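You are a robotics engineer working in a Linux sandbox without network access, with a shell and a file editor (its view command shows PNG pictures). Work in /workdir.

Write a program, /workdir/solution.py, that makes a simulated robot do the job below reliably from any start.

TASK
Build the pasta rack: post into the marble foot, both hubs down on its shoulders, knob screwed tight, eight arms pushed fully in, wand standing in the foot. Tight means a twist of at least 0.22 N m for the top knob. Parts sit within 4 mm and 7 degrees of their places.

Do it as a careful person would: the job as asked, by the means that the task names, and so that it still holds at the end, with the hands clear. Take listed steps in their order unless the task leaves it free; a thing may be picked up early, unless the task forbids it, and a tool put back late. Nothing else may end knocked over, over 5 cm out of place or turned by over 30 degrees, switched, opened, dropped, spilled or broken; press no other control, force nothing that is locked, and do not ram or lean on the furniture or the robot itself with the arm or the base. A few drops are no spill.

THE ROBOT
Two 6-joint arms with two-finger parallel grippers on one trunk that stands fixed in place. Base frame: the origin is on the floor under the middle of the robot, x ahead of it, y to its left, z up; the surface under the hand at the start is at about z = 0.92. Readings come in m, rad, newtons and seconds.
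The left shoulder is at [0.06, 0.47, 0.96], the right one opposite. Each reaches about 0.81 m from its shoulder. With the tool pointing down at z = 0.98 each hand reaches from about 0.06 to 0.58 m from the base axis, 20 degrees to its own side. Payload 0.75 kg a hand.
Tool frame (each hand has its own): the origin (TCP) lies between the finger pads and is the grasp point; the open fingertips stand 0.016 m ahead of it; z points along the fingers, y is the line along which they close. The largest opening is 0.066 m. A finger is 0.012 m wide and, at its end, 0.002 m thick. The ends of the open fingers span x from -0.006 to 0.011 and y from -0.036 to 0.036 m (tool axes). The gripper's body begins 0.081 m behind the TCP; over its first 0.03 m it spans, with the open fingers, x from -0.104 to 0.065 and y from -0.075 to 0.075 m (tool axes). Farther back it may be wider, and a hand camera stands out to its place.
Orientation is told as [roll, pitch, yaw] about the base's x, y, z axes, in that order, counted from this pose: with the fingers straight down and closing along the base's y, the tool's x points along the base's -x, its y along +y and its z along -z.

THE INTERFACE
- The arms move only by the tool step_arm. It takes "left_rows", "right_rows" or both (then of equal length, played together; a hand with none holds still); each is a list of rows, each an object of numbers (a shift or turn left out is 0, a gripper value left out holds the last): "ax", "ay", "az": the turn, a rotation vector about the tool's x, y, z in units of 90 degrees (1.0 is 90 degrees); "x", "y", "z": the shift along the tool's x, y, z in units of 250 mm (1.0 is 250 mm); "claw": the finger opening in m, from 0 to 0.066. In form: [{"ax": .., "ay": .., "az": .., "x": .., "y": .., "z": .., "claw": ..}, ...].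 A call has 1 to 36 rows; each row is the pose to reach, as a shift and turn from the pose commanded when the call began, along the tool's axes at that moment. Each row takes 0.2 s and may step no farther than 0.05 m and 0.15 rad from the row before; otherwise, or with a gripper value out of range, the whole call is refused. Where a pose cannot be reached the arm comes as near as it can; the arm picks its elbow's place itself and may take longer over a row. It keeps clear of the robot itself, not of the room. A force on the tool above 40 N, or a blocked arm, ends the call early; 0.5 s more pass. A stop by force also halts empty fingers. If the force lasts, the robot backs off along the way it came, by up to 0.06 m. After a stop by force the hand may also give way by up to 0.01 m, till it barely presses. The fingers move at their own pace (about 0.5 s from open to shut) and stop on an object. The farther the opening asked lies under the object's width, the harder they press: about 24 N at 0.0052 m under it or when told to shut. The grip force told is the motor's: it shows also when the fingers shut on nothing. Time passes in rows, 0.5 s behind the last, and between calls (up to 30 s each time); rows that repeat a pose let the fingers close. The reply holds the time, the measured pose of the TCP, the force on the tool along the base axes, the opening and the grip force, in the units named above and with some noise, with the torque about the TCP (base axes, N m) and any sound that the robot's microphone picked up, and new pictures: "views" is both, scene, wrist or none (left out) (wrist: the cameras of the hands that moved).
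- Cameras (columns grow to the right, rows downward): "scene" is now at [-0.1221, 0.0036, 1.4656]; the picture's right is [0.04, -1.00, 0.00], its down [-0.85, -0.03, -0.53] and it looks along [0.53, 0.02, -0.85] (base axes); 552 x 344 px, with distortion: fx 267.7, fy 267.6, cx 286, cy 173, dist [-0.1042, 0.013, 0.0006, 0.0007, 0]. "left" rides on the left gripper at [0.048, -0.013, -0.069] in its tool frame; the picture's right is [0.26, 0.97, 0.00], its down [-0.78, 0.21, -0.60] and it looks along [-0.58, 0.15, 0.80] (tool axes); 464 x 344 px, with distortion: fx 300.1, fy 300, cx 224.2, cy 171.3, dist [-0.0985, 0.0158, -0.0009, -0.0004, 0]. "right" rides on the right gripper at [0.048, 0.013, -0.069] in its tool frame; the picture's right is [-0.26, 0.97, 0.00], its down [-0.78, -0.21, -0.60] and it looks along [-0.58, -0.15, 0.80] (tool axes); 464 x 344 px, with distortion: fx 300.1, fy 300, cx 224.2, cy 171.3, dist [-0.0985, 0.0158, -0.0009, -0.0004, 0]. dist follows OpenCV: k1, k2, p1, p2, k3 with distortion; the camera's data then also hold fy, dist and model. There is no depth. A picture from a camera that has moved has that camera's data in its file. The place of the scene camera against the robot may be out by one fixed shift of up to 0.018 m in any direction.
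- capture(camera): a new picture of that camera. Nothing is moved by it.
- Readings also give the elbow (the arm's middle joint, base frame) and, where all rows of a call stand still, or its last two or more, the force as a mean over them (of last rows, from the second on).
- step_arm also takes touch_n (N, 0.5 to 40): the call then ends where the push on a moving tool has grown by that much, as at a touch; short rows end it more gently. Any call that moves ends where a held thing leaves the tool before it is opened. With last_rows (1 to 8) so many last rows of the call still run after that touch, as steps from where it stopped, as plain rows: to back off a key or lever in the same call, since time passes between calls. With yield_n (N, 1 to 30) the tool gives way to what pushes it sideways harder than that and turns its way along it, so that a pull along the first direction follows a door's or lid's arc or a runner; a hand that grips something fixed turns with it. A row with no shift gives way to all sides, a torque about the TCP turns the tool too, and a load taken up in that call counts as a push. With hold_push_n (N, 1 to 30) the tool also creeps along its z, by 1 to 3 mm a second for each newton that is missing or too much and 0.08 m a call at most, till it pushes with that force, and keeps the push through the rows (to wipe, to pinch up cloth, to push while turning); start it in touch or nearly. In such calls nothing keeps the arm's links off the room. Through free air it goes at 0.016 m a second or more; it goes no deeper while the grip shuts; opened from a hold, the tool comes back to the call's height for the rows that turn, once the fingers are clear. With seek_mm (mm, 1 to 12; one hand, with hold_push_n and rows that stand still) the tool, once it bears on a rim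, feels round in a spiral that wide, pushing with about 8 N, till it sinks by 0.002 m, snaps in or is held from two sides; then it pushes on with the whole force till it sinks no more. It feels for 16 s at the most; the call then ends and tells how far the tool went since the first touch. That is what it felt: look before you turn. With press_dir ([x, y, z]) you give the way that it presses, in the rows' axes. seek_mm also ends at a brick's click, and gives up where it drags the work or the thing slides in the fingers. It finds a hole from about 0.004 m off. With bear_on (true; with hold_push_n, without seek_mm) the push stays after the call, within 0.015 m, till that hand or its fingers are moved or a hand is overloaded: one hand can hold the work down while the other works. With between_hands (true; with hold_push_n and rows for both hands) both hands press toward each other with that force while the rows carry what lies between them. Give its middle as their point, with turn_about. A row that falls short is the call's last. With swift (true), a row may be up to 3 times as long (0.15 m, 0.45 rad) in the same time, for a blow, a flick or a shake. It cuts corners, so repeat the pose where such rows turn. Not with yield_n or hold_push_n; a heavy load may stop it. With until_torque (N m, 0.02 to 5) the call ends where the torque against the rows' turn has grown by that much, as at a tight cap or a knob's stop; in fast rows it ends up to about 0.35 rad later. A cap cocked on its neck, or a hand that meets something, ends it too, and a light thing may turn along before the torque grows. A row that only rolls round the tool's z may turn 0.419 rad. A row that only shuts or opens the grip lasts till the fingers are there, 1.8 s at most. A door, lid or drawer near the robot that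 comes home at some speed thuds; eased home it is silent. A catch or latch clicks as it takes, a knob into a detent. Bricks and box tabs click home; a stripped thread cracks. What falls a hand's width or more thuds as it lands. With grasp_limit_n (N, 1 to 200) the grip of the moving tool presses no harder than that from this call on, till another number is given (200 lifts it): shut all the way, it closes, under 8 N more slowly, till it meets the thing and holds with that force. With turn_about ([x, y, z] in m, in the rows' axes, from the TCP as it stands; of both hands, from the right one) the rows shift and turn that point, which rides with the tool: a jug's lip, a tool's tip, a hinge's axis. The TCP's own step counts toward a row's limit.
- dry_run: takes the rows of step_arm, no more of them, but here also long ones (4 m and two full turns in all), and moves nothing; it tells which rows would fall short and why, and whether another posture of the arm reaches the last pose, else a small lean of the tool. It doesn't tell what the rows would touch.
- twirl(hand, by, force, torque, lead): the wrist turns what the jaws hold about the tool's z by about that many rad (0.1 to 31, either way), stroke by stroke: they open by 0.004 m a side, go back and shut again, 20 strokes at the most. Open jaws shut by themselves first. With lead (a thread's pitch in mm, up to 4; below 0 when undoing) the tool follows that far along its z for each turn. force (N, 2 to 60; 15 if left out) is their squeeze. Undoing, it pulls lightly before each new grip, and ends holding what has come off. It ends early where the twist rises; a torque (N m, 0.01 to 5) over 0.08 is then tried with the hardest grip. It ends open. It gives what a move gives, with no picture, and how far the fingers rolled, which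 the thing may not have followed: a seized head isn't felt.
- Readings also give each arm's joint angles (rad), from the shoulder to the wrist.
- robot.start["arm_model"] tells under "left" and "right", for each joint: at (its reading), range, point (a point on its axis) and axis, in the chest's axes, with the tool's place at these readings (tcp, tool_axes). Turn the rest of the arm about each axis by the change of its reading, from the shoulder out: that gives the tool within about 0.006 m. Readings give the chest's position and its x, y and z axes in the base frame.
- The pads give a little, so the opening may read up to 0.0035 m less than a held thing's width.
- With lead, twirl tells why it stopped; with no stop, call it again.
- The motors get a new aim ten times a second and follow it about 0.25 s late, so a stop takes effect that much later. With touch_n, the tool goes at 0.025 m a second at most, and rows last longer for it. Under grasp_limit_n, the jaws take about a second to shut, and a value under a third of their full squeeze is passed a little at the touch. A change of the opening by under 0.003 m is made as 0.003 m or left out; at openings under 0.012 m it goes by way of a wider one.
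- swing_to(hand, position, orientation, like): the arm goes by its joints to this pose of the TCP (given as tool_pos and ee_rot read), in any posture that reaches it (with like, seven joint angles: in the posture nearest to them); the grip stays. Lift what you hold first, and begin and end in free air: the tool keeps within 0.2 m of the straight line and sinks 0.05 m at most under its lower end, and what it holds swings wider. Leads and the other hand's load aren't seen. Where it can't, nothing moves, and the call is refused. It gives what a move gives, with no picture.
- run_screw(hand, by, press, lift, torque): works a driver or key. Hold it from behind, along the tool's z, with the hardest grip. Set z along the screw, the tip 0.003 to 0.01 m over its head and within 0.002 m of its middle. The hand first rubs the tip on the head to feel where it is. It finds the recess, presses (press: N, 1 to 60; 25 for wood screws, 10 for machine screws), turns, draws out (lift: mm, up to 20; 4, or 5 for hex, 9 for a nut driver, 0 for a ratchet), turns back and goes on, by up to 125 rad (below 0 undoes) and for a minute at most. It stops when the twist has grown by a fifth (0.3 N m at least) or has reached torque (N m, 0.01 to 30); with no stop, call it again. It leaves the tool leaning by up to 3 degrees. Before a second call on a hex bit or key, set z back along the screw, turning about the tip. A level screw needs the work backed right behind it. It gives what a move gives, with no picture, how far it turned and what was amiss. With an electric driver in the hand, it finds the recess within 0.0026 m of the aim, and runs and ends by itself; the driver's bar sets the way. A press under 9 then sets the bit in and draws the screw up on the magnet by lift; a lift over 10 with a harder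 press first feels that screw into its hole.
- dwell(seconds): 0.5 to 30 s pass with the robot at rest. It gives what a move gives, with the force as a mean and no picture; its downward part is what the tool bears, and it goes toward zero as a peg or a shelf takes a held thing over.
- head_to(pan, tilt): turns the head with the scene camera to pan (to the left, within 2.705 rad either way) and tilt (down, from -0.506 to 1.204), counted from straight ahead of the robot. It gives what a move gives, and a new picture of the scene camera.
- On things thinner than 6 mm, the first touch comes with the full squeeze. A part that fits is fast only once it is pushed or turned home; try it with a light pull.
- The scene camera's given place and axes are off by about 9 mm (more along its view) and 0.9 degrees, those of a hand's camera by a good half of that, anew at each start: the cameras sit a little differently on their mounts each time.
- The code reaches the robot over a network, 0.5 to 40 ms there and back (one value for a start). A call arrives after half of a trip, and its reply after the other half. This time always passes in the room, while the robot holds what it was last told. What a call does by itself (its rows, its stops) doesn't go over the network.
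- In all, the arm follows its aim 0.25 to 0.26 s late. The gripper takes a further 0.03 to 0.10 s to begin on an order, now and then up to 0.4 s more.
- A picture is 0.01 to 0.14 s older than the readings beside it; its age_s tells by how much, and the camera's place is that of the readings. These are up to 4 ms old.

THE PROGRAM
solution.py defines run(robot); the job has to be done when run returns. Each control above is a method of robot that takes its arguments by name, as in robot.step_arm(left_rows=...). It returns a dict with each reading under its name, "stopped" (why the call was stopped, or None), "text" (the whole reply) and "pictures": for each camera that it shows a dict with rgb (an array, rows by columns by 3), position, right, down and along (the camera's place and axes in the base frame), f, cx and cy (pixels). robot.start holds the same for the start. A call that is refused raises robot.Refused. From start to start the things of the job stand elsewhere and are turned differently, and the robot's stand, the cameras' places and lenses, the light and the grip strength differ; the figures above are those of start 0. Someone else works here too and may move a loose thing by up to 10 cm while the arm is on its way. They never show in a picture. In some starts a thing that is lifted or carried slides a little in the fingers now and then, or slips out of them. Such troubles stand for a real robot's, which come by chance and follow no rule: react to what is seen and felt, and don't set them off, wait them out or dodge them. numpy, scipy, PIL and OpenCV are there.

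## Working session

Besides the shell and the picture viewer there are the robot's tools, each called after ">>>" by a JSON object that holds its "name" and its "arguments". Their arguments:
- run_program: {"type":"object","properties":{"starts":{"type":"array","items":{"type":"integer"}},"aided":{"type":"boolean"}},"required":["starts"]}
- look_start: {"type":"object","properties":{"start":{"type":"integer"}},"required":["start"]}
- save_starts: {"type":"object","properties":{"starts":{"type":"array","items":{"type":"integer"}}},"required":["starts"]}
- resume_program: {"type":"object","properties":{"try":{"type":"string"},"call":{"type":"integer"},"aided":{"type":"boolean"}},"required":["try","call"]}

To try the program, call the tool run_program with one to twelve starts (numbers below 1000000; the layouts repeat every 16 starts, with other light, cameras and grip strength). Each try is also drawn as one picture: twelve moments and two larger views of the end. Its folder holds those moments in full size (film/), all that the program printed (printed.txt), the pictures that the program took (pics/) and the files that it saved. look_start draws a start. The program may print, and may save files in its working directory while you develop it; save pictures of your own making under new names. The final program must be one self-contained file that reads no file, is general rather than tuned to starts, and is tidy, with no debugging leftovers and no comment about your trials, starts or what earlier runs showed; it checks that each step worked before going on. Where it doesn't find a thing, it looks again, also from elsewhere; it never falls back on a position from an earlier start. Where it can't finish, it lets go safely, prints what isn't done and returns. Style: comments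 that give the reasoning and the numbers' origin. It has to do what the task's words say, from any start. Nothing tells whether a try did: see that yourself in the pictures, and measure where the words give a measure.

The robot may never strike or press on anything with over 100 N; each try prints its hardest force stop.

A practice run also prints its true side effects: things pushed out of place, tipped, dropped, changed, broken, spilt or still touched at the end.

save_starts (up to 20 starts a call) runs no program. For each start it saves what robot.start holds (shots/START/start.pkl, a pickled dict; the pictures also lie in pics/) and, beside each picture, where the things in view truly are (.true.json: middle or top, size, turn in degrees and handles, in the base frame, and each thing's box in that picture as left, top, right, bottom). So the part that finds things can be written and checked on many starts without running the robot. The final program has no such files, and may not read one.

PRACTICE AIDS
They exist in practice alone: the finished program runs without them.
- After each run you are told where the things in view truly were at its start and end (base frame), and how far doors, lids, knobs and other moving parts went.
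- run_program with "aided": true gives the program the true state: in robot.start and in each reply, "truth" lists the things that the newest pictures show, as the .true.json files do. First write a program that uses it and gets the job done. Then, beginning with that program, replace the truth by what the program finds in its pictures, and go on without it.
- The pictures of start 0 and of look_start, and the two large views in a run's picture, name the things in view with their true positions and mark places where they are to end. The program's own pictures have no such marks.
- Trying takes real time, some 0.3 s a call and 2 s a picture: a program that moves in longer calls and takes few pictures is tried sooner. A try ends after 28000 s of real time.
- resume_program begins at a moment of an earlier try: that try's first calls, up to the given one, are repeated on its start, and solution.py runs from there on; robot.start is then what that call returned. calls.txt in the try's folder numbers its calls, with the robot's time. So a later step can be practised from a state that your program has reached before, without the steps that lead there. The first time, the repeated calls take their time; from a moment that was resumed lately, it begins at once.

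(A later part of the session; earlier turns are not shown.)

```bash
cd /workdir; cat src/i_hands.py
```

```text
# ---------------------------------------------------------------------------------------------
# Handling: going places, watching, picking up, handing over and putting in.
# ---------------------------------------------------------------------------------------------

Choice = namedtuple('Choice', 'score arm grips grip tool q placed', defaults=[None])
HOME = np.array([-0.1, -0.6, 1.75, 0.0, 1.7, 0.0])      # folded over the arm's own side of the table
BACK = pose((0, 0, -0.05))      # from where the fingers go in, and to where they draw back
LIFT = 0.065 * UP
HAND_OVER_COST, PUT_DOWN_COST = 0.7, 2.0      # against scores of 1 (barely) to 3 (with ease)


class Lost(Stuck):
    def __init__(self, thing):
        super().__init__(f'the {thing.name} is not where it was')
        self.thing = thing


class Hands:
    def __init__(self, robot):
        self.robot, self.random, self.belief = robot, np.random.default_rng(0), Belief()
        self.arms = [Arm(self.belief, 'left'), Arm(self.belief, 'right')]
        self.motion = Motion(robot, self.arms)
        self.kit = Kit(self.belief)
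        self.things = self.kit.parts
        self.eyes = Eyes(robot, self.belief, self.arms, self.things, self.random)
        self.headroom = 0.09        # kept free over the whole table, for what isn't known of it
        self.kept_free = []         # boxes that one arm is about to pass through while the other watches
        self.whim = 0.0             # chance in the choice of grips, so that a new try isn't the same

    def other(self, arm):
        return self.arms[arm is self.arms[0]]

    def held(self, arm):
        return [thing for thing in self.things if thing.parent is arm]

    # ----- going places -----

    def space(self, arm, width=None, loads=None, touched=(), without=(), alone=False, high=False):
        """What is in an arm's way. Alone: as if the other arm had made room; high: with headroom."""
        mate = self.other(arm)
        obstacles = [boxes_of(WORKTOP, pose(high * self.headroom * UP)), boxes_of(ROOM, np.eye(4)), *self.kept_free]
        if not any(thing.pose()[0, 3] > 0.5 and thing.parent is None for thing in touched):
            obstacles.append(boxes_of(BACK_ROW, np.eye(4)))
        obstacles += [boxes_of(thing.shape, thing.pose()) for thing in self.things
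                      if thing.known and thing not in (*touched, *without) and thing.parent not in (arm, alone and mate)]
        obstacles.append(boxes_of(PLINTH, mate.shoulder) if alone else arm_boxes(mate, mate.q, mate.width))
        if loads is None:
            loads = [(thing.shape, thing.local()) for thing in self.held(arm)]
        return Space(arm, obstacles, arm.width if width is None else width, loads,
                     [boxes_of(thing.shape, thing.pose()) for thing in touched])

    def make_room(self, arm, postures, width=None, loads=None):
        """Send the other arm home if it is near any of these postures."""
        near, free = (self.space(arm, width, loads, alone=alone) for alone in (False, True))
        mate = self.other(arm)
        near.obstacles = arm_boxes(mate, mate.q, mate.width)
        if (near.gaps(postures) < np.clip(free.gaps(postures), 0.025, 0.03)).any():
            self.go(mate, HOME, shoo=False)

    def go(self, arm, q, width=None, shoo=True):
        """Go to a posture by a free way; the fingers take their new width on it."""
        self.back_off(arm, 0.5 * MM)
        widest = max(arm.width, width or 0)
        ends = np.array([arm.q, q])
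        high = (self.space(arm, widest, high=True).gaps(ends) >= np.minimum(self.space(arm, widest).gaps(ends), 3 * MM)).all()
        for margin in (0.022, 0.012, 0.006):
            way = self.space(arm, widest, high=high and margin > 0.02).route(arm.q, q, margin, self.random)
            if way:
                arm.claw = width or arm.claw
                return self.motion.travel(arm, way)
            if shoo:
                self.go(self.other(arm), HOME, shoo=False)
        raise Stuck(f'no free way for the {arm.name} arm')

    def back_off(self, arm, room):
        """If the hand has less room than this, go 50 mm the straight way that frees it best."""
        space, tool = self.space(arm), arm.pose()
        if space.gaps(arm.q)[0] < room:
            ways = np.vstack([-tool[:3, 2], UP, unit(self.random.normal(size=(40, 3)))])
            q = arm.solve_near(shifted(tool, ways[:, None] * np.linspace(0.01, 0.05, 5)[:, None]), arm.q)
            reached = np.isfinite(q).all((1, 2))
            if reached.any():
                gaps = space.gaps(q[reached].reshape(-1, 6)).reshape(-1, 5)
                merit = np.minimum(gaps, 5 * MM).sum(1) + 0.3 * gaps[:, -1] - 0.02 * ways[reached] @ tool[:3, 2]
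                self.motion.follow(arm, q[reached][merit.argmax()], learn=0)

    def rate(self, arm, stations):
        """Score tool poses. Each station is (its n tool poses, the space there); the arm has to go
        through all in one posture. Gives the indices that work, their first postures and scores."""
        q = arm.solve(stations[0][0]).reshape(-1, 6)
        index = np.arange(len(q)) // 2
        first, ease = q, arm.ease(q)
        passed = []
        for tools, _ in stations:
            keep = ease > 0.02
            index, first, passed = index[keep], first[keep], [p[keep] for p in passed]
            q = arm.solve_near(tools[index], q[keep])
            ease, passed = np.minimum(ease[keep], arm.ease(q)), passed + [q]
        gap = np.where(ease > 0.02, FAR, -1.0)
        for q, (_, space) in zip(passed, stations):
            if (gap > 0).any():
                gap[gap > 0] = np.minimum(gap[gap > 0], space.gaps(q[gap > 0], fine=3))
        keep = gap > 3 * MM
        score = np.sqrt(np.minimum(gap[keep] / 0.02, 1)) * 1.5 + np.sqrt(np.minimum(ease[keep] / 0.35, 1)) * 1.5
        score += self.whim * self.random.normal(size=len(score))
        return index[keep], first[keep], score - 0.15 * abs(first[keep] - arm.q) @ SWEEP

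    def choices(self, arm, grips_, tools, stations):
        """The best choice for each grip, of tool poses (likenesses x grips)."""
        tools = tools.reshape(-1, 4, 4)
        index, q, score = self.rate(arm, stations(tools))
        grip = index % len(grips_.poses)
        best = {}
        for k in np.argsort(score):
            best[grip[k]] = Choice(score[k] - grips_.costs[grip[k]], arm, grips_, grip[k], tools[index[k]], q[k])
        return best

    def picks(self, part, level=True):
        """The best choice of each arm for each grip. Pads that don't come level tilt what lies on something."""
        picks = []
        for arm, grips_ in product(self.arms, part.grips):
            tools = part.pose() @ part.alike[:, None] @ grips_.poses
            tools[(abs(tools[..., 2, 1]) > 0.1) & level, :3, 3] = np.nan
            space = self.space(arm, grips_.opening, (), touched=[part], alone=True)
            picks += self.choices(arm, grips_, tools, lambda T: [
                (T @ BACK @ BACK, space), (T @ BACK, space), (T @ pose((0, 0, -0.02)), space), (T, space),
                (shifted(T, LIFT), space)]).values()
        return picks

    def seat_choices(self, arm, part, seat, grips_):
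        goal = seat.parent.pose() @ seat.local
        out = goal[:3, 2] * (seat.gates[0] + 0.02)
        space = self.space(arm, grips_.opening, (), without=[part], alone=True)
        choices = self.choices(arm, grips_, goal @ part.alike[:, None] @ grips_.poses, lambda T: [
            (shifted(T, out), space), (shifted(T, out / 2), space), (T, space), (T @ BACK, space)])
        # The nearer the grip is to the end that goes in, the less a small turn in the fingers matters.
        return {k: choice._replace(score=choice.score - 6 * norm(carry(inverse(choice.tool) @ goal, seat.mouth)))
                for k, choice in choices.items()}

    # ----- watching -----

    def watch(self, arm, thing, other, point, enough):
        """Look with a free hand from the most telling sides, till the thing's place against the
        other is known well enough at this point, or can't be known better. Gives those that were seen."""
        things, seen, latest = [thing, other], set(), []
        for count in range(5):
            rows = self.eyes.doubt_between(thing, other, point)
            if latest == things and self.eyes.doubt(rows) < enough:
                break
            if arm.claw < WIDE_OPEN and self.space(arm, WIDE_OPEN).gaps(arm.q)[0] > 3 * MM:
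                self.motion.fingers(arm, WIDE_OPEN, 1)
            for distances in ((0.14, 0.26), (0.2, 0.42)):
                postures = self.viewpoints(arm, point, distances)
                postures = postures[abs(postures - arm.q) @ SWEEP > 0.12 * (count > 0)]
                if len(postures) > 10:
                    break
            camera = self.eyes.camera(arm)
            left = np.array([self.eyes.doubt_after(camera, arm, q, things, rows) for q in postures])
            if not len(left) or (latest == things and left.min() > 0.88 * self.eyes.doubt(rows)):
                break
            costs = np.log(np.maximum(left, 0.7 * enough)) + 0.25 * abs(postures - arm.q) @ SWEEP
            self.go(arm, postures[costs.argmin()], WIDE_OPEN, shoo=not self.held(self.other(arm)))
            latest = self.eyes.look(arm, things, 9 if count and latest != things else 3)
            seen.update(latest)
        return seen

    def viewpoints(self, arm, point, distances, count=100):
        """Free postures whose camera has the point in the clear part of its picture."""
        n = 3000
        out = unit(self.random.normal(size=(n, 3)) + 0.5 * UP)
        cameras = pose(point + self.random.uniform(*distances, (n, 1)) * out, axes_along(-out, self.random.normal(size=(n, 3))))
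        q = arm.solve(cameras @ turn('x', -self.random.uniform(0.05, 0.3, n)) @ inverse(arm.lens())).reshape(-1, 6)
        q = q[arm.ease(q) > 0]
        q = q[np.argsort(abs(q - arm.q) @ SWEEP * self.random.uniform(0, 1, len(q)))][:8 * count]
        return q[self.space(arm, WIDE_OPEN, high=True).gaps(q) > 0.018][:count] if len(q) else q

    def glance(self):
        """Ask the head's camera whether something has been moved. An arm may hide a part from it,
        so only a part that shows elsewhere counts. Nothing else is learnt from so far away."""
        eyes = self.eyes
        view = eyes.capture(eyes.head)
        for part in self.things:
            members = [part] if part.stuff else [other for other in self.things if other.parent is part]
            fits = [eyes.match(view, member, 1)[0] for member in members if part.known and part.parent is None]
            if any(fits) and np.mean([fit.quality for fit in fits if fit]) < eyes.GOOD:
                take_back, before = eyes.remember(), part.centre()
                if find(eyes, view, part) and 8 * MM < norm(part.centre() - before) < 0.15:
                    raise Stuck(f'the {part.name} has been moved')
                take_back()

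    # ----- gripping -----

    def grasp(self, arm, part, choice):
        """Shut the fingers. The pads centre and square the part; the rest of its pose stays."""
        self.motion.fingers(arm, 0.0, 5)
        if abs(arm.width + 1.5 * MM - choice.grips.width) > 3 * MM:
            self.let_go(arm)
            raise Lost(part)
        arm.held_width = arm.width
        nominal = inverse(choice.tool) @ choice.placed
        slip = twist_between(np.eye(4), inverse(arm.pose()) @ part.pose() @ inverse(nominal)) * [1, 0, 1, 0, 1, 0]
        local = twisted(np.eye(4), slip) @ nominal
        part.put(arm, local, spread((0.7, 0.2, 0.7), (0.5, 1.2, 0.5)), spread((1, 0.1, 1), (0.25, 2, 0.25)), inverse(local))
        part.home = False

    def close_in(self, arm, part, choice):
        """From its stand-off, bring the open fingers round a part, as that is seen on the way."""
        arm.claw = arm.opening = choice.grips.opening
        grip = inverse(choice.placed) @ choice.tool
        snug = choice.grips.opening - choice.grips.width < 4 * MM
        for attempt in range(4):
            # Just short of where the fingertips come level with the part.
            short = pose((0, 0, -self.clearance(part, grip, choice.grips)))
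            self.motion.glide(arm, part.pose() @ grip @ short)
            if snug or attempt:
                self.sighted(arm, part)
            self.motion.settle(arm, part.pose() @ grip @ short, 0.4 * MM if snug else 1.2 * MM, tries=7)
            self.motion.glide(arm, part.pose() @ grip, 0.005, hold=1, learn=0)
            if self.motion.miss(arm, part.pose() @ grip) < 3.5 * MM:
                self.motion.settle(arm, part.pose() @ grip, 1.2 * MM, tries=2)
                return self.grasp(arm, part, choice._replace(placed=part.pose(), tool=part.pose() @ grip))
            self.motion.glide(arm, part.pose() @ grip @ short @ pose((0, 0, -0.005)), learn=0)
            part.loosen(2)
        raise Lost(part)

    @staticmethod
    def clearance(part, grip, grips_):
        backs = np.arange(0.01, 0.05, 0.002)
        fingers = hand_boxes(grip @ pose(-backs[:, None] * UP), grips_.width - 4 * MM)[1]
        return backs[min((gaps_between(fingers, boxes_of(part.shape, np.eye(4))) < 2 * MM).sum(), len(backs) - 1)]

    def sighted(self, arm, part):
        if not self.eyes.look(arm, [part], 9):
            raise Lost(part)

    def approach(self, part, choice):
        """Bring the open hand before a part, and see from there where exactly that is."""
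        arm = choice.arm
        self.make_room(arm, np.array([choice.q, self.posture(arm, choice.tool, choice.q)]), WIDE_OPEN)
        postures = np.array([choice.q, self.posture(arm, choice.tool @ BACK, choice.q)])
        self.go(arm, choice.q, WIDE_OPEN if self.space(arm, WIDE_OPEN).gaps(postures).min() > 0.008 else choice.grips.opening)
        self.glance()
        self.motion.glide(arm, choice.tool @ BACK, 0.02)
        self.sighted(arm, part)

    def take(self, part, choice):
        """Grip a part where it is."""
        placed = part.pose()
        self.approach(part, choice)
        self.close_in(choice.arm, part, choice._replace(placed=placed))

    def pick(self, part, choice):
        self.take(part, choice)
        self.motion.glide(choice.arm, shifted(choice.arm.pose(), LIFT))
        self.check_held(choice.arm, part)

    def holds(self, arm):
        """Whether the fingers are still as far apart as the part kept them."""
        if arm.aim is None:
            self.motion.fingers(arm, arm.claw)      # a stop may have halted them
        return arm.width > arm.held_width - 3 * MM

    def check_held(self, arm, part):
        if not self.holds(arm):
            raise Stuck(f'the {part.name} has slipped out of the fingers')

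    def offers(self, part, local, holding, wishes):
        """The ways in which the other hand gets past the one that holds the part at local with one
        of these grips: (the wish, the taker's pose in the giver's frame, its merit)."""
        offers = []
        giver = joined([boxes for T, width in ((np.eye(4), holding.width), (np.eye(4), holding.opening), (BACK, holding.opening))
                        for boxes in hand_boxes(T, width)])
        for wish in wishes:
            tools = local @ part.alike @ wish.grips.poses[wish.grip]
            gap = np.full(len(tools), FAR)
            for T, width in ((np.eye(4), wish.grips.width), (np.eye(4), wish.grips.opening), (BACK, wish.grips.opening)):
                if (gap > 0).any():
                    gap[gap > 0] = np.minimum(gap[gap > 0], gaps_between(joined(hand_boxes(tools[gap > 0] @ T, width)), giver))
            offers += [(wish, T, wish.score + np.sqrt(min(g / 0.012, 1)) - 1) for T, g in zip(tools, gap) if g > 3 * MM]
        return offers

    def meeting(self, part, wishes):
        """Postures for both arms in which the other takes the part with one of the wished grips."""
        giver, taker, local = part.parent, self.other(part.parent), part.local()
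        offers = self.offers(part, local, self.actual_grip(part), wishes)
        if not offers:
            return None
        n = 40000
        merit, relative = np.array([o[2] for o in offers]), np.array([o[1] for o in offers])
        odds = np.exp(3 * (merit - merit.max()))
        which = self.random.choice(len(offers), n, p=odds / odds.sum())
        # Over the table, so that what slips there doesn't fall off it.
        gives = pose(self.random.uniform((0.28, -0.25, 1.0), (0.45, 0.25, 1.2), (n, 3)), Rotation.random(n, self.random).as_matrix())
        takes = gives @ relative[which]
        keep = (gives[:, 1, 2] * giver.side > 0) & (takes[:, 1, 2] * taker.side > 0)
        gives, takes, which = gives[keep], takes[keep], which[keep]
        keep = (giver.ease(giver.solve(gives)).max(1) > 0.15) & (taker.ease(taker.solve(takes)).max(1) > 0.15)
        gives, takes, which = gives[keep][:500], takes[keep][:500], which[keep][:500]
        giving, taking = self.space(giver, alone=True), self.space(taker, WIDE_OPEN, (), alone=True)
        first = self.rate(giver, [(gives, giving), (gives @ BACK, giving)])
        second = self.rate(taker, [(takes @ BACK, taking), (takes, taking)])
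        i, j = np.nonzero(first[0][:, None] == second[0])
        scores = first[2][i] + second[2][j] + merit[which[first[0][i]]]
        for k in np.argsort(-scores)[:30]:
            index, q_give, q_take = first[0][i[k]], first[1][i[k]], second[1][j[k]]
            q_at = taker.solve_near(takes[index], q_take)
            frames = taker.frames(np.array([q_take, q_at]))
            links_ = joined([boxes_of(UPPER_ARM, frames[1]), boxes_of(FOREARM, frames[2])])
            if gaps_between(links_, arm_boxes(giver, q_give, giver.width)).min() > 0.03:
                return q_give, offers[which[index]][0]._replace(tool=takes[index], q=q_take, placed=gives[index] @ local)
        return None

    def hand_over(self, part, q_give, choice):
        giver, taker = part.parent, choice.arm
        grip = inverse(choice.placed) @ choice.tool
        self.make_room(giver, q_give)
        self.go(giver, q_give)
        self.check_held(giver, part)
        part.loosen(1)
        self.eyes.look(giver, [part], 9)
        self.go(taker, self.posture(taker, part.pose() @ grip @ BACK, choice.q), choice.grips.opening, shoo=False)
        self.sighted(taker, part)
        self.close_in(taker, part, choice)
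        self.let_go(giver)
        self.check_held(taker, part)

    def posture(self, arm, tool, like):
        q = arm.solve_near(tool, like)
        if np.isnan(q).any():
            raise Stuck(f'out of the {arm.name} arm\'s reach')
        return q

    def let_go(self, arm):
        self.motion.fingers(arm, arm.opening)
        self.motion.glide(arm, arm.pose() @ BACK, 0.008)

    def actual_grip(self, part):
        arm = part.parent
        return Grips(inverse(part.local())[None], np.zeros(1), arm.width, arm.opening)

    def best_pick(self, part, places):
        """The pick that does best together with what follows it: seating, a hand-over or a new pick."""
        def value(pick):
            return pick.score + max(c.score - PUT_DOWN_COST * (c.arm is not pick.arm or c.grips is not pick.grips or c.grip != pick.grip)
                                    for c in places)
        picks = self.picks(part) or self.picks(part, level=False)
        best = max(picks, key=value, default=None)
        worth = value(best) if best else -np.inf
        for pick in sorted(picks, key=lambda c: -c.score)[:12]:
            wishes = [c for c in places if c.arm is not pick.arm and pick.score + c.score - HAND_OVER_COST > worth][:20]
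            for _, _, merit in self.offers(part, inverse(pick.grips.poses[pick.grip]), pick.grips, wishes):
                if pick.score + merit - HAND_OVER_COST > worth:
                    best, worth = pick, pick.score + merit - HAND_OVER_COST
        return best, worth

    def put_down(self, part, places=()):
        """Lay a part down; if it is still to go to one of these places, where it is best picked for that."""
        arm, local, n = part.parent, part.local(), 300
        spots = pose(self.random.uniform((0.3, -0.5, 0), (0.48, 0.5, 0), (n, 3))) @ turn('z', self.random.uniform(0, 2 * np.pi, n))
        options = []
        # A perch is the best place, and on its side the worst, for there a part may roll.
        for worth, (support, lying) in zip((0.3, 0, -0.7), [self.kit.perches(part)] + [(None, spots @ T) for T in part.restings]):
            others = [boxes_of(t.shape, t.pose()) for t in self.things if t.known and t not in (part, support)]
            lying = lying[gaps_between(boxes_of(part.shape, lying), joined(others)) > 0.015]
            lying = (lying[:, None] @ part.alike).reshape(-1, 4, 4)
            lying = self.random.permutation(lying)[:1000]
            tools, space = lying @ inverse(local), self.space(arm, arm.opening, (), alone=True)
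            index, q, score = self.rate(arm, [(shifted(tools, LIFT), space), (tools, space), (tools @ BACK, space)])
            for k in np.argsort(-score)[:40:8]:
                take_back = self.eyes.remember()
                part.lay(lying[index[k]], 1)
                options.append((score[k] + worth + (self.best_pick(part, places)[1] if places else 0), lying[index[k]], q[k]))
                take_back()
        if not options:
            raise Stuck(f'no place to put the {part.name} down')
        _, T, q = max(options, key=lambda option: option[0])
        self.make_room(arm, np.array([q, self.posture(arm, T @ inverse(local), q)]))
        self.go(arm, q)
        self.check_held(arm, part)
        self.motion.glide(arm, shifted(T @ inverse(part.local()), 8 * MM * UP), hold=1)
        self.motion.glide(arm, shifted(T @ inverse(part.local()), -1.5 * MM * UP), 0.003, hold=1, learn=0)
        part.lay(T, 2)
        self.let_go(arm)

    def fetch(self, part, seat):
        """Get the part into a hand that can put it in its seat. Gives the choice for that."""
        places = sorted((c for arm in self.arms for g in part.grips for c in self.seat_choices(arm, part, seat, g).values()),
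                        key=lambda c: -c.score)
        if not places:
            raise Stuck(f'neither hand reaches the seat of the {part.name}')
        for changes in range(4):
            if part.parent not in self.arms:
                choice, _ = self.best_pick(part, places)
                if not choice:
                    raise Stuck(f'neither hand can take the {part.name}')
                self.pick(part, choice)
            own = self.seat_choices(part.parent, part, seat, self.actual_grip(part)).get(0)
            least = own.score + HAND_OVER_COST + 0.3 + changes if own else -np.inf
            meeting = self.meeting(part, [c for c in places if c.arm is not part.parent and c.score > least][:30])
            if meeting:
                self.hand_over(part, *meeting)
            elif own:
                return own
            else:
                self.put_down(part, places)
        raise Stuck(f'no grip to put the {part.name} in with')
```

```bash
cd /workdir; cat src/j_fitting.py src/k_screwing.py
```

```text
# ---------------------------------------------------------------------------------------------
# Putting a held part in its seat.
# ---------------------------------------------------------------------------------------------

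class Fitting:
    def __init__(self, hands, part, seat, choice):
        self.hands, self.motion, self.part, self.seat, self.choice = hands, hands.motion, part, seat, choice
        self.arm, self.eye = choice.arm, hands.other(choice.arm)
        # Which way round it goes in.
        self.like = part.alike[norm(twist_between(self.base() @ part.alike, choice.tool @ part.local())[:, 3:]).argmin()]

    def base(self):
        return self.seat.parent.pose() @ self.seat.local

    def tool(self, height):
        """The tool's pose with the part this far out of its seat."""
        return self.base() @ pose(height * UP) @ self.like @ inverse(self.part.local())

    def error(self):
        """The part's pose against its seat, as a twist about the end that goes in first."""
        mouth = pose(self.seat.mouth)
        return twist_between(self.base() @ mouth, self.part.pose() @ inverse(self.like) @ mouth)

    def height(self):
        return self.error()[2]

    def tip(self):
        return carry(self.part.local() @ inverse(self.like), self.seat.mouth)

    def insert(self, gates):
        """Take the part through these of its seat's gates, push it home and let go."""
        try:
            for gate in gates:
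                self.enter(gate)
            if not gates:
                self.watch(0.65 * MM)
            self.push_home()
        except Stuck:
            # If it has slipped out here, it may well have dropped in: the next look will tell.
            if self.hands.holds(self.arm):
                self.motion.glide(self.arm, self.tool(self.seat.gates[0] + 0.02), 0.005, learn=0)
                raise
        self.part.lodge(self.seat, 0, 2 * MM)
        self.hands.let_go(self.arm)
        self.hands.kept_free = []

    def stage(self):
        """Bring the part before its seat, and keep the rest of its way free of the other arm."""
        hands, arm, part = self.hands, self.arm, self.part
        passing = np.array([self.choice.q] + [hands.posture(arm, self.choice.tool @ T, self.choice.q) for T in (np.eye(4), BACK)])
        hands.make_room(arm, passing)
        hands.go(arm, self.choice.q)
        hands.check_held(arm, part)
        hands.glance()
        hands.kept_free = [arm_boxes(arm, q, arm.opening) for q in passing] + [boxes_of(part.shape, self.base())]
        part.loosen(3)      # it may have slid in the fingers on the way
        self.watch(0.9 * MM)

    def watch(self, enough):
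        things, point = (self.part, self.seat.parent), carry(self.base(), self.seat.mouth + self.height() * UP)
        seen = self.hands.watch(self.eye, *things, point, enough)
        self.hands.check_held(self.arm, self.part)
        for thing in things:
            if thing not in seen:
                raise Lost(thing)

    def enter(self, gate):
        """Get the part well past the rim of a hole. Where it catches, back off and look anew."""
        inside = max(gate - 8 * MM, 0)
        for _ in range(4):
            if self.height() < gate + 5 * MM or self.creep(gate + 5 * MM, 0.01):
                if norm(self.error()[:2]) > 1.2 * MM:
                    self.line_up(gate + 4 * MM)
                self.watch(0.65 * MM)
                self.line_up(gate + 3 * MM)
                if self.creep(inside, 2.5 * MM) and self.height_in_picture() < gate - 4 * MM:
                    return
            self.line_up(self.height() + 8 * MM)
            self.part.loosen(1)
            self.seat.parent.loosen(1)
        raise Stuck(f'the {self.part.name} does not go in')

    def line_up(self, height):
        for count in range(8):
            error = self.error()
            if norm(error[:2]) < (0.4 + 0.03 * count) * MM and norm(error[3:]) < 0.8 * DEG and abs(error[2] - height) < 1.5 * MM:
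                return
            self.motion.glide(self.arm, self.tool(height), hold=1)

    def creep(self, goal, step):
        """Go down to a height in steps, mending the line on the way. Gives whether it got there."""
        height = self.height()
        while height > goal:
            height = max(height - step, goal)
            for _ in range(3):
                self.motion.glide(self.arm, self.tool(height), 0.004, hold=1, learn=0.3)
                if norm(self.error()[:2]) < 0.9 * MM:
                    break
            # In free air the soft arm trails its aim by under 3 mm.
            if self.height() > height + 4.5 * MM:
                return False
        return True

    def height_in_picture(self):
        """The post leans by 2.5 degrees at a touch, which the arm cannot feel, and stands up again
        when let go. So a picture has to tell how far in the part is; it is then forgotten."""
        eyes, things = self.hands.eyes, [self.seat.parent, self.part]
        take_back = eyes.remember()
        self.hands.kit.post.loosen(2 * (self.hands.kit.post.seat is not None))
        self.part.loosen(0.5)
        eyes.look(self.eye, things)
        height = self.height()
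        take_back()
        return height

    def push_home(self):
        """The arm is a spring of 0.75 N/mm, so aiming past the seat pushes with up to 9 N. At a
        rod, the post's lean takes up 9 mm of that, and the foot would tip at 5 N."""
        self.creep(0, 5 * MM if self.height() < 0.02 else 0.01)
        for past in (4, 8, 12):
            self.motion.glide(self.arm, self.tool(-past * MM), 0.003, hold=1, learn=0)
            height = self.height_in_picture()
            if height < 1.5 * MM:
                break
        if height > 4 * MM:
            raise Stuck(f'the {self.part.name} stops {height / MM:.0f} mm short')
        # Ease off, but not quite: the arm may overshoot by 2 mm and would draw the part out again.
        self.motion.glide(self.arm, self.tool(-2.5 * MM), 0.003, learn=0)
# ---------------------------------------------------------------------------------------------
# Screwing the knob on. No hand reaches over the post's top, so it is turned from the side, in
# strokes: the hand swings round the post, opens and swings back.
# ---------------------------------------------------------------------------------------------

class Screwing:
    STEP = 4 * DEG
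    PITCH = 1 * MM
    # The task asks for 0.22 N m. The twist is read to some 0.05 N m; the pads slip at about 0.35.
    ASKED, TIGHT = 0.22, 0.35
    GRIPS = grips(32, 48, [((0, 0, 27), 4, slanted(a), (0, 1, 0), 0) for a in (50, 60, 70, 80)])

    def __init__(self, hands):
        self.hands, self.motion, self.knob = hands, hands.motion, hands.kit.knob
        self.height = min(self.knob.offset()[2], 0)
        arcs = [(arm, grip, *self.arc(arm, grip)) for arm in hands.arms for grip in self.GRIPS.poses]
        self.arm, self.grip, self.angles, self.postures = max(arcs, key=lambda arc: len(arc[2]) * (1 + hands.whim * hands.random.normal()))
        if len(self.angles) < 6:
            raise Stuck('neither hand can swing round the knob')

    def axis(self):
        return self.knob.seat.parent.pose() @ self.knob.seat.local

    def tool(self, angles, press=0.0):
        return self.axis() @ pose((self.height - press) * UP) @ turn('z', angles) @ self.grip

    def arc(self, arm, grip):
        """The longest clockwise swing with this grip: the angles, and the postures along it."""
        angles = -np.arange(0, 2 * np.pi, self.STEP)
        space = self.hands.space(arm, self.GRIPS.opening, (), without=[self.knob], alone=True)
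        tools = self.axis() @ turn('z', angles) @ grip
        q = np.array([arm.solve(shifted(tools, height * UP)) for height in (-(THREAD + 2) * MM, 2 * MM)])
        fine = (arm.ease(q) > 0.08).all(0)
        fine[fine] = space.gaps(q[0][fine], fine=3) > 0.012
        best = [], []
        for first, wrist in zip(*np.nonzero(fine & (arm.ease(arm.solve(tools @ BACK)) > 0))):
            order = (first + np.arange(30)) % len(angles)
            steady = fine[order, wrist] & (abs(np.diff(q[0, order, wrist], axis=0, prepend=q[0, order[:1], wrist])).max(1) < 0.25)
            count = np.append(steady, False).argmin()
            if count > len(best[0]):
                best = angles[first] - self.STEP * np.arange(count), q[0, order[:count], wrist]
        return best

    def swing(self, angles, press=0.0, **options):
        path = [self.arm.q]
        for T in self.tool(angles, press):
            path.append(self.hands.posture(self.arm, T, path[-1]))
        self.motion.follow(self.arm, path[1:], **options)

    def swing_back(self, index):
        self.swing(np.append(self.angles[index:0:-2], self.angles[0]), hold=1)
        self.motion.settle(self.arm, self.tool(self.angles[0]), 1.2 * MM, tries=3)

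    def idle_twists(self):
        """What the joints' friction makes the twist read at each angle, with the fingers open."""
        twists = [0.0]
        for k in range(1, len(self.angles)):
            self.swing(self.angles[k:k + 1], learn=0)
            twists.append(self.arm.moment[2])
        self.swing_back(len(self.angles) - 1)
        return twists

    def stroke(self, idle):
        """Gives the most twist that was felt, and the angle at which the knob held firm (or None)."""
        arm, index, twists = self.arm, 0, [0.0]
        self.motion.fingers(arm, 0.0, 4)
        width, firm = arm.width, False
        if abs(width + 1.5 * MM - self.GRIPS.width) > 3 * MM:
            raise Stuck(f'the fingers shut to {width / MM:.0f} mm, not on the knob')
        while index < len(self.angles) - 1 and not firm:
            ahead = self.angles[index + 1:][:4 if twists[-1] < 0.15 else 1]
            self.swing(ahead, 1.5 * MM, learn=0)
            index += len(ahead)
            twists.append(arm.moment[2] - idle[index])
            # A knob that holds against the pads rolls out between them, so the grip narrows.
            firm = twists[-1] > self.TIGHT or arm.width < width - 1.5 * MM
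        self.motion.fingers(arm, self.GRIPS.opening)
        self.height = max(self.height - self.PITCH * index * self.STEP / (2 * np.pi), -THREAD * MM)
        self.swing_back(index)
        return max(twists), index * self.STEP if firm else None

    def tighten(self):
        """Turn till the knob holds firm in two strokes running, the second time at once."""
        hands, arm = self.hands, self.arm
        hands.make_room(arm, self.postures, self.GRIPS.opening)
        hands.go(arm, hands.posture(arm, self.tool(self.angles[0]) @ BACK, self.postures[0]), self.GRIPS.opening)
        hands.sighted(arm, self.knob)
        arm.opening = self.GRIPS.opening
        self.motion.glide(arm, self.tool(self.angles[0]))
        self.swing_back(0)
        idle, felt = self.idle_twists(), []
        for _ in range(int(1.5 * THREAD * MM / self.PITCH * 2 * np.pi / np.ptp(self.angles)) + 4):
            twist, firm = self.stroke(idle)
            felt = felt + [twist] if firm else []
            if len(felt) > 1 and firm < 45 * DEG and max(felt) > self.ASKED + 0.05:
                hands.let_go(arm)
                return max(felt)
        hands.let_go(arm)
        raise Stuck('the knob does not come tight')
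```

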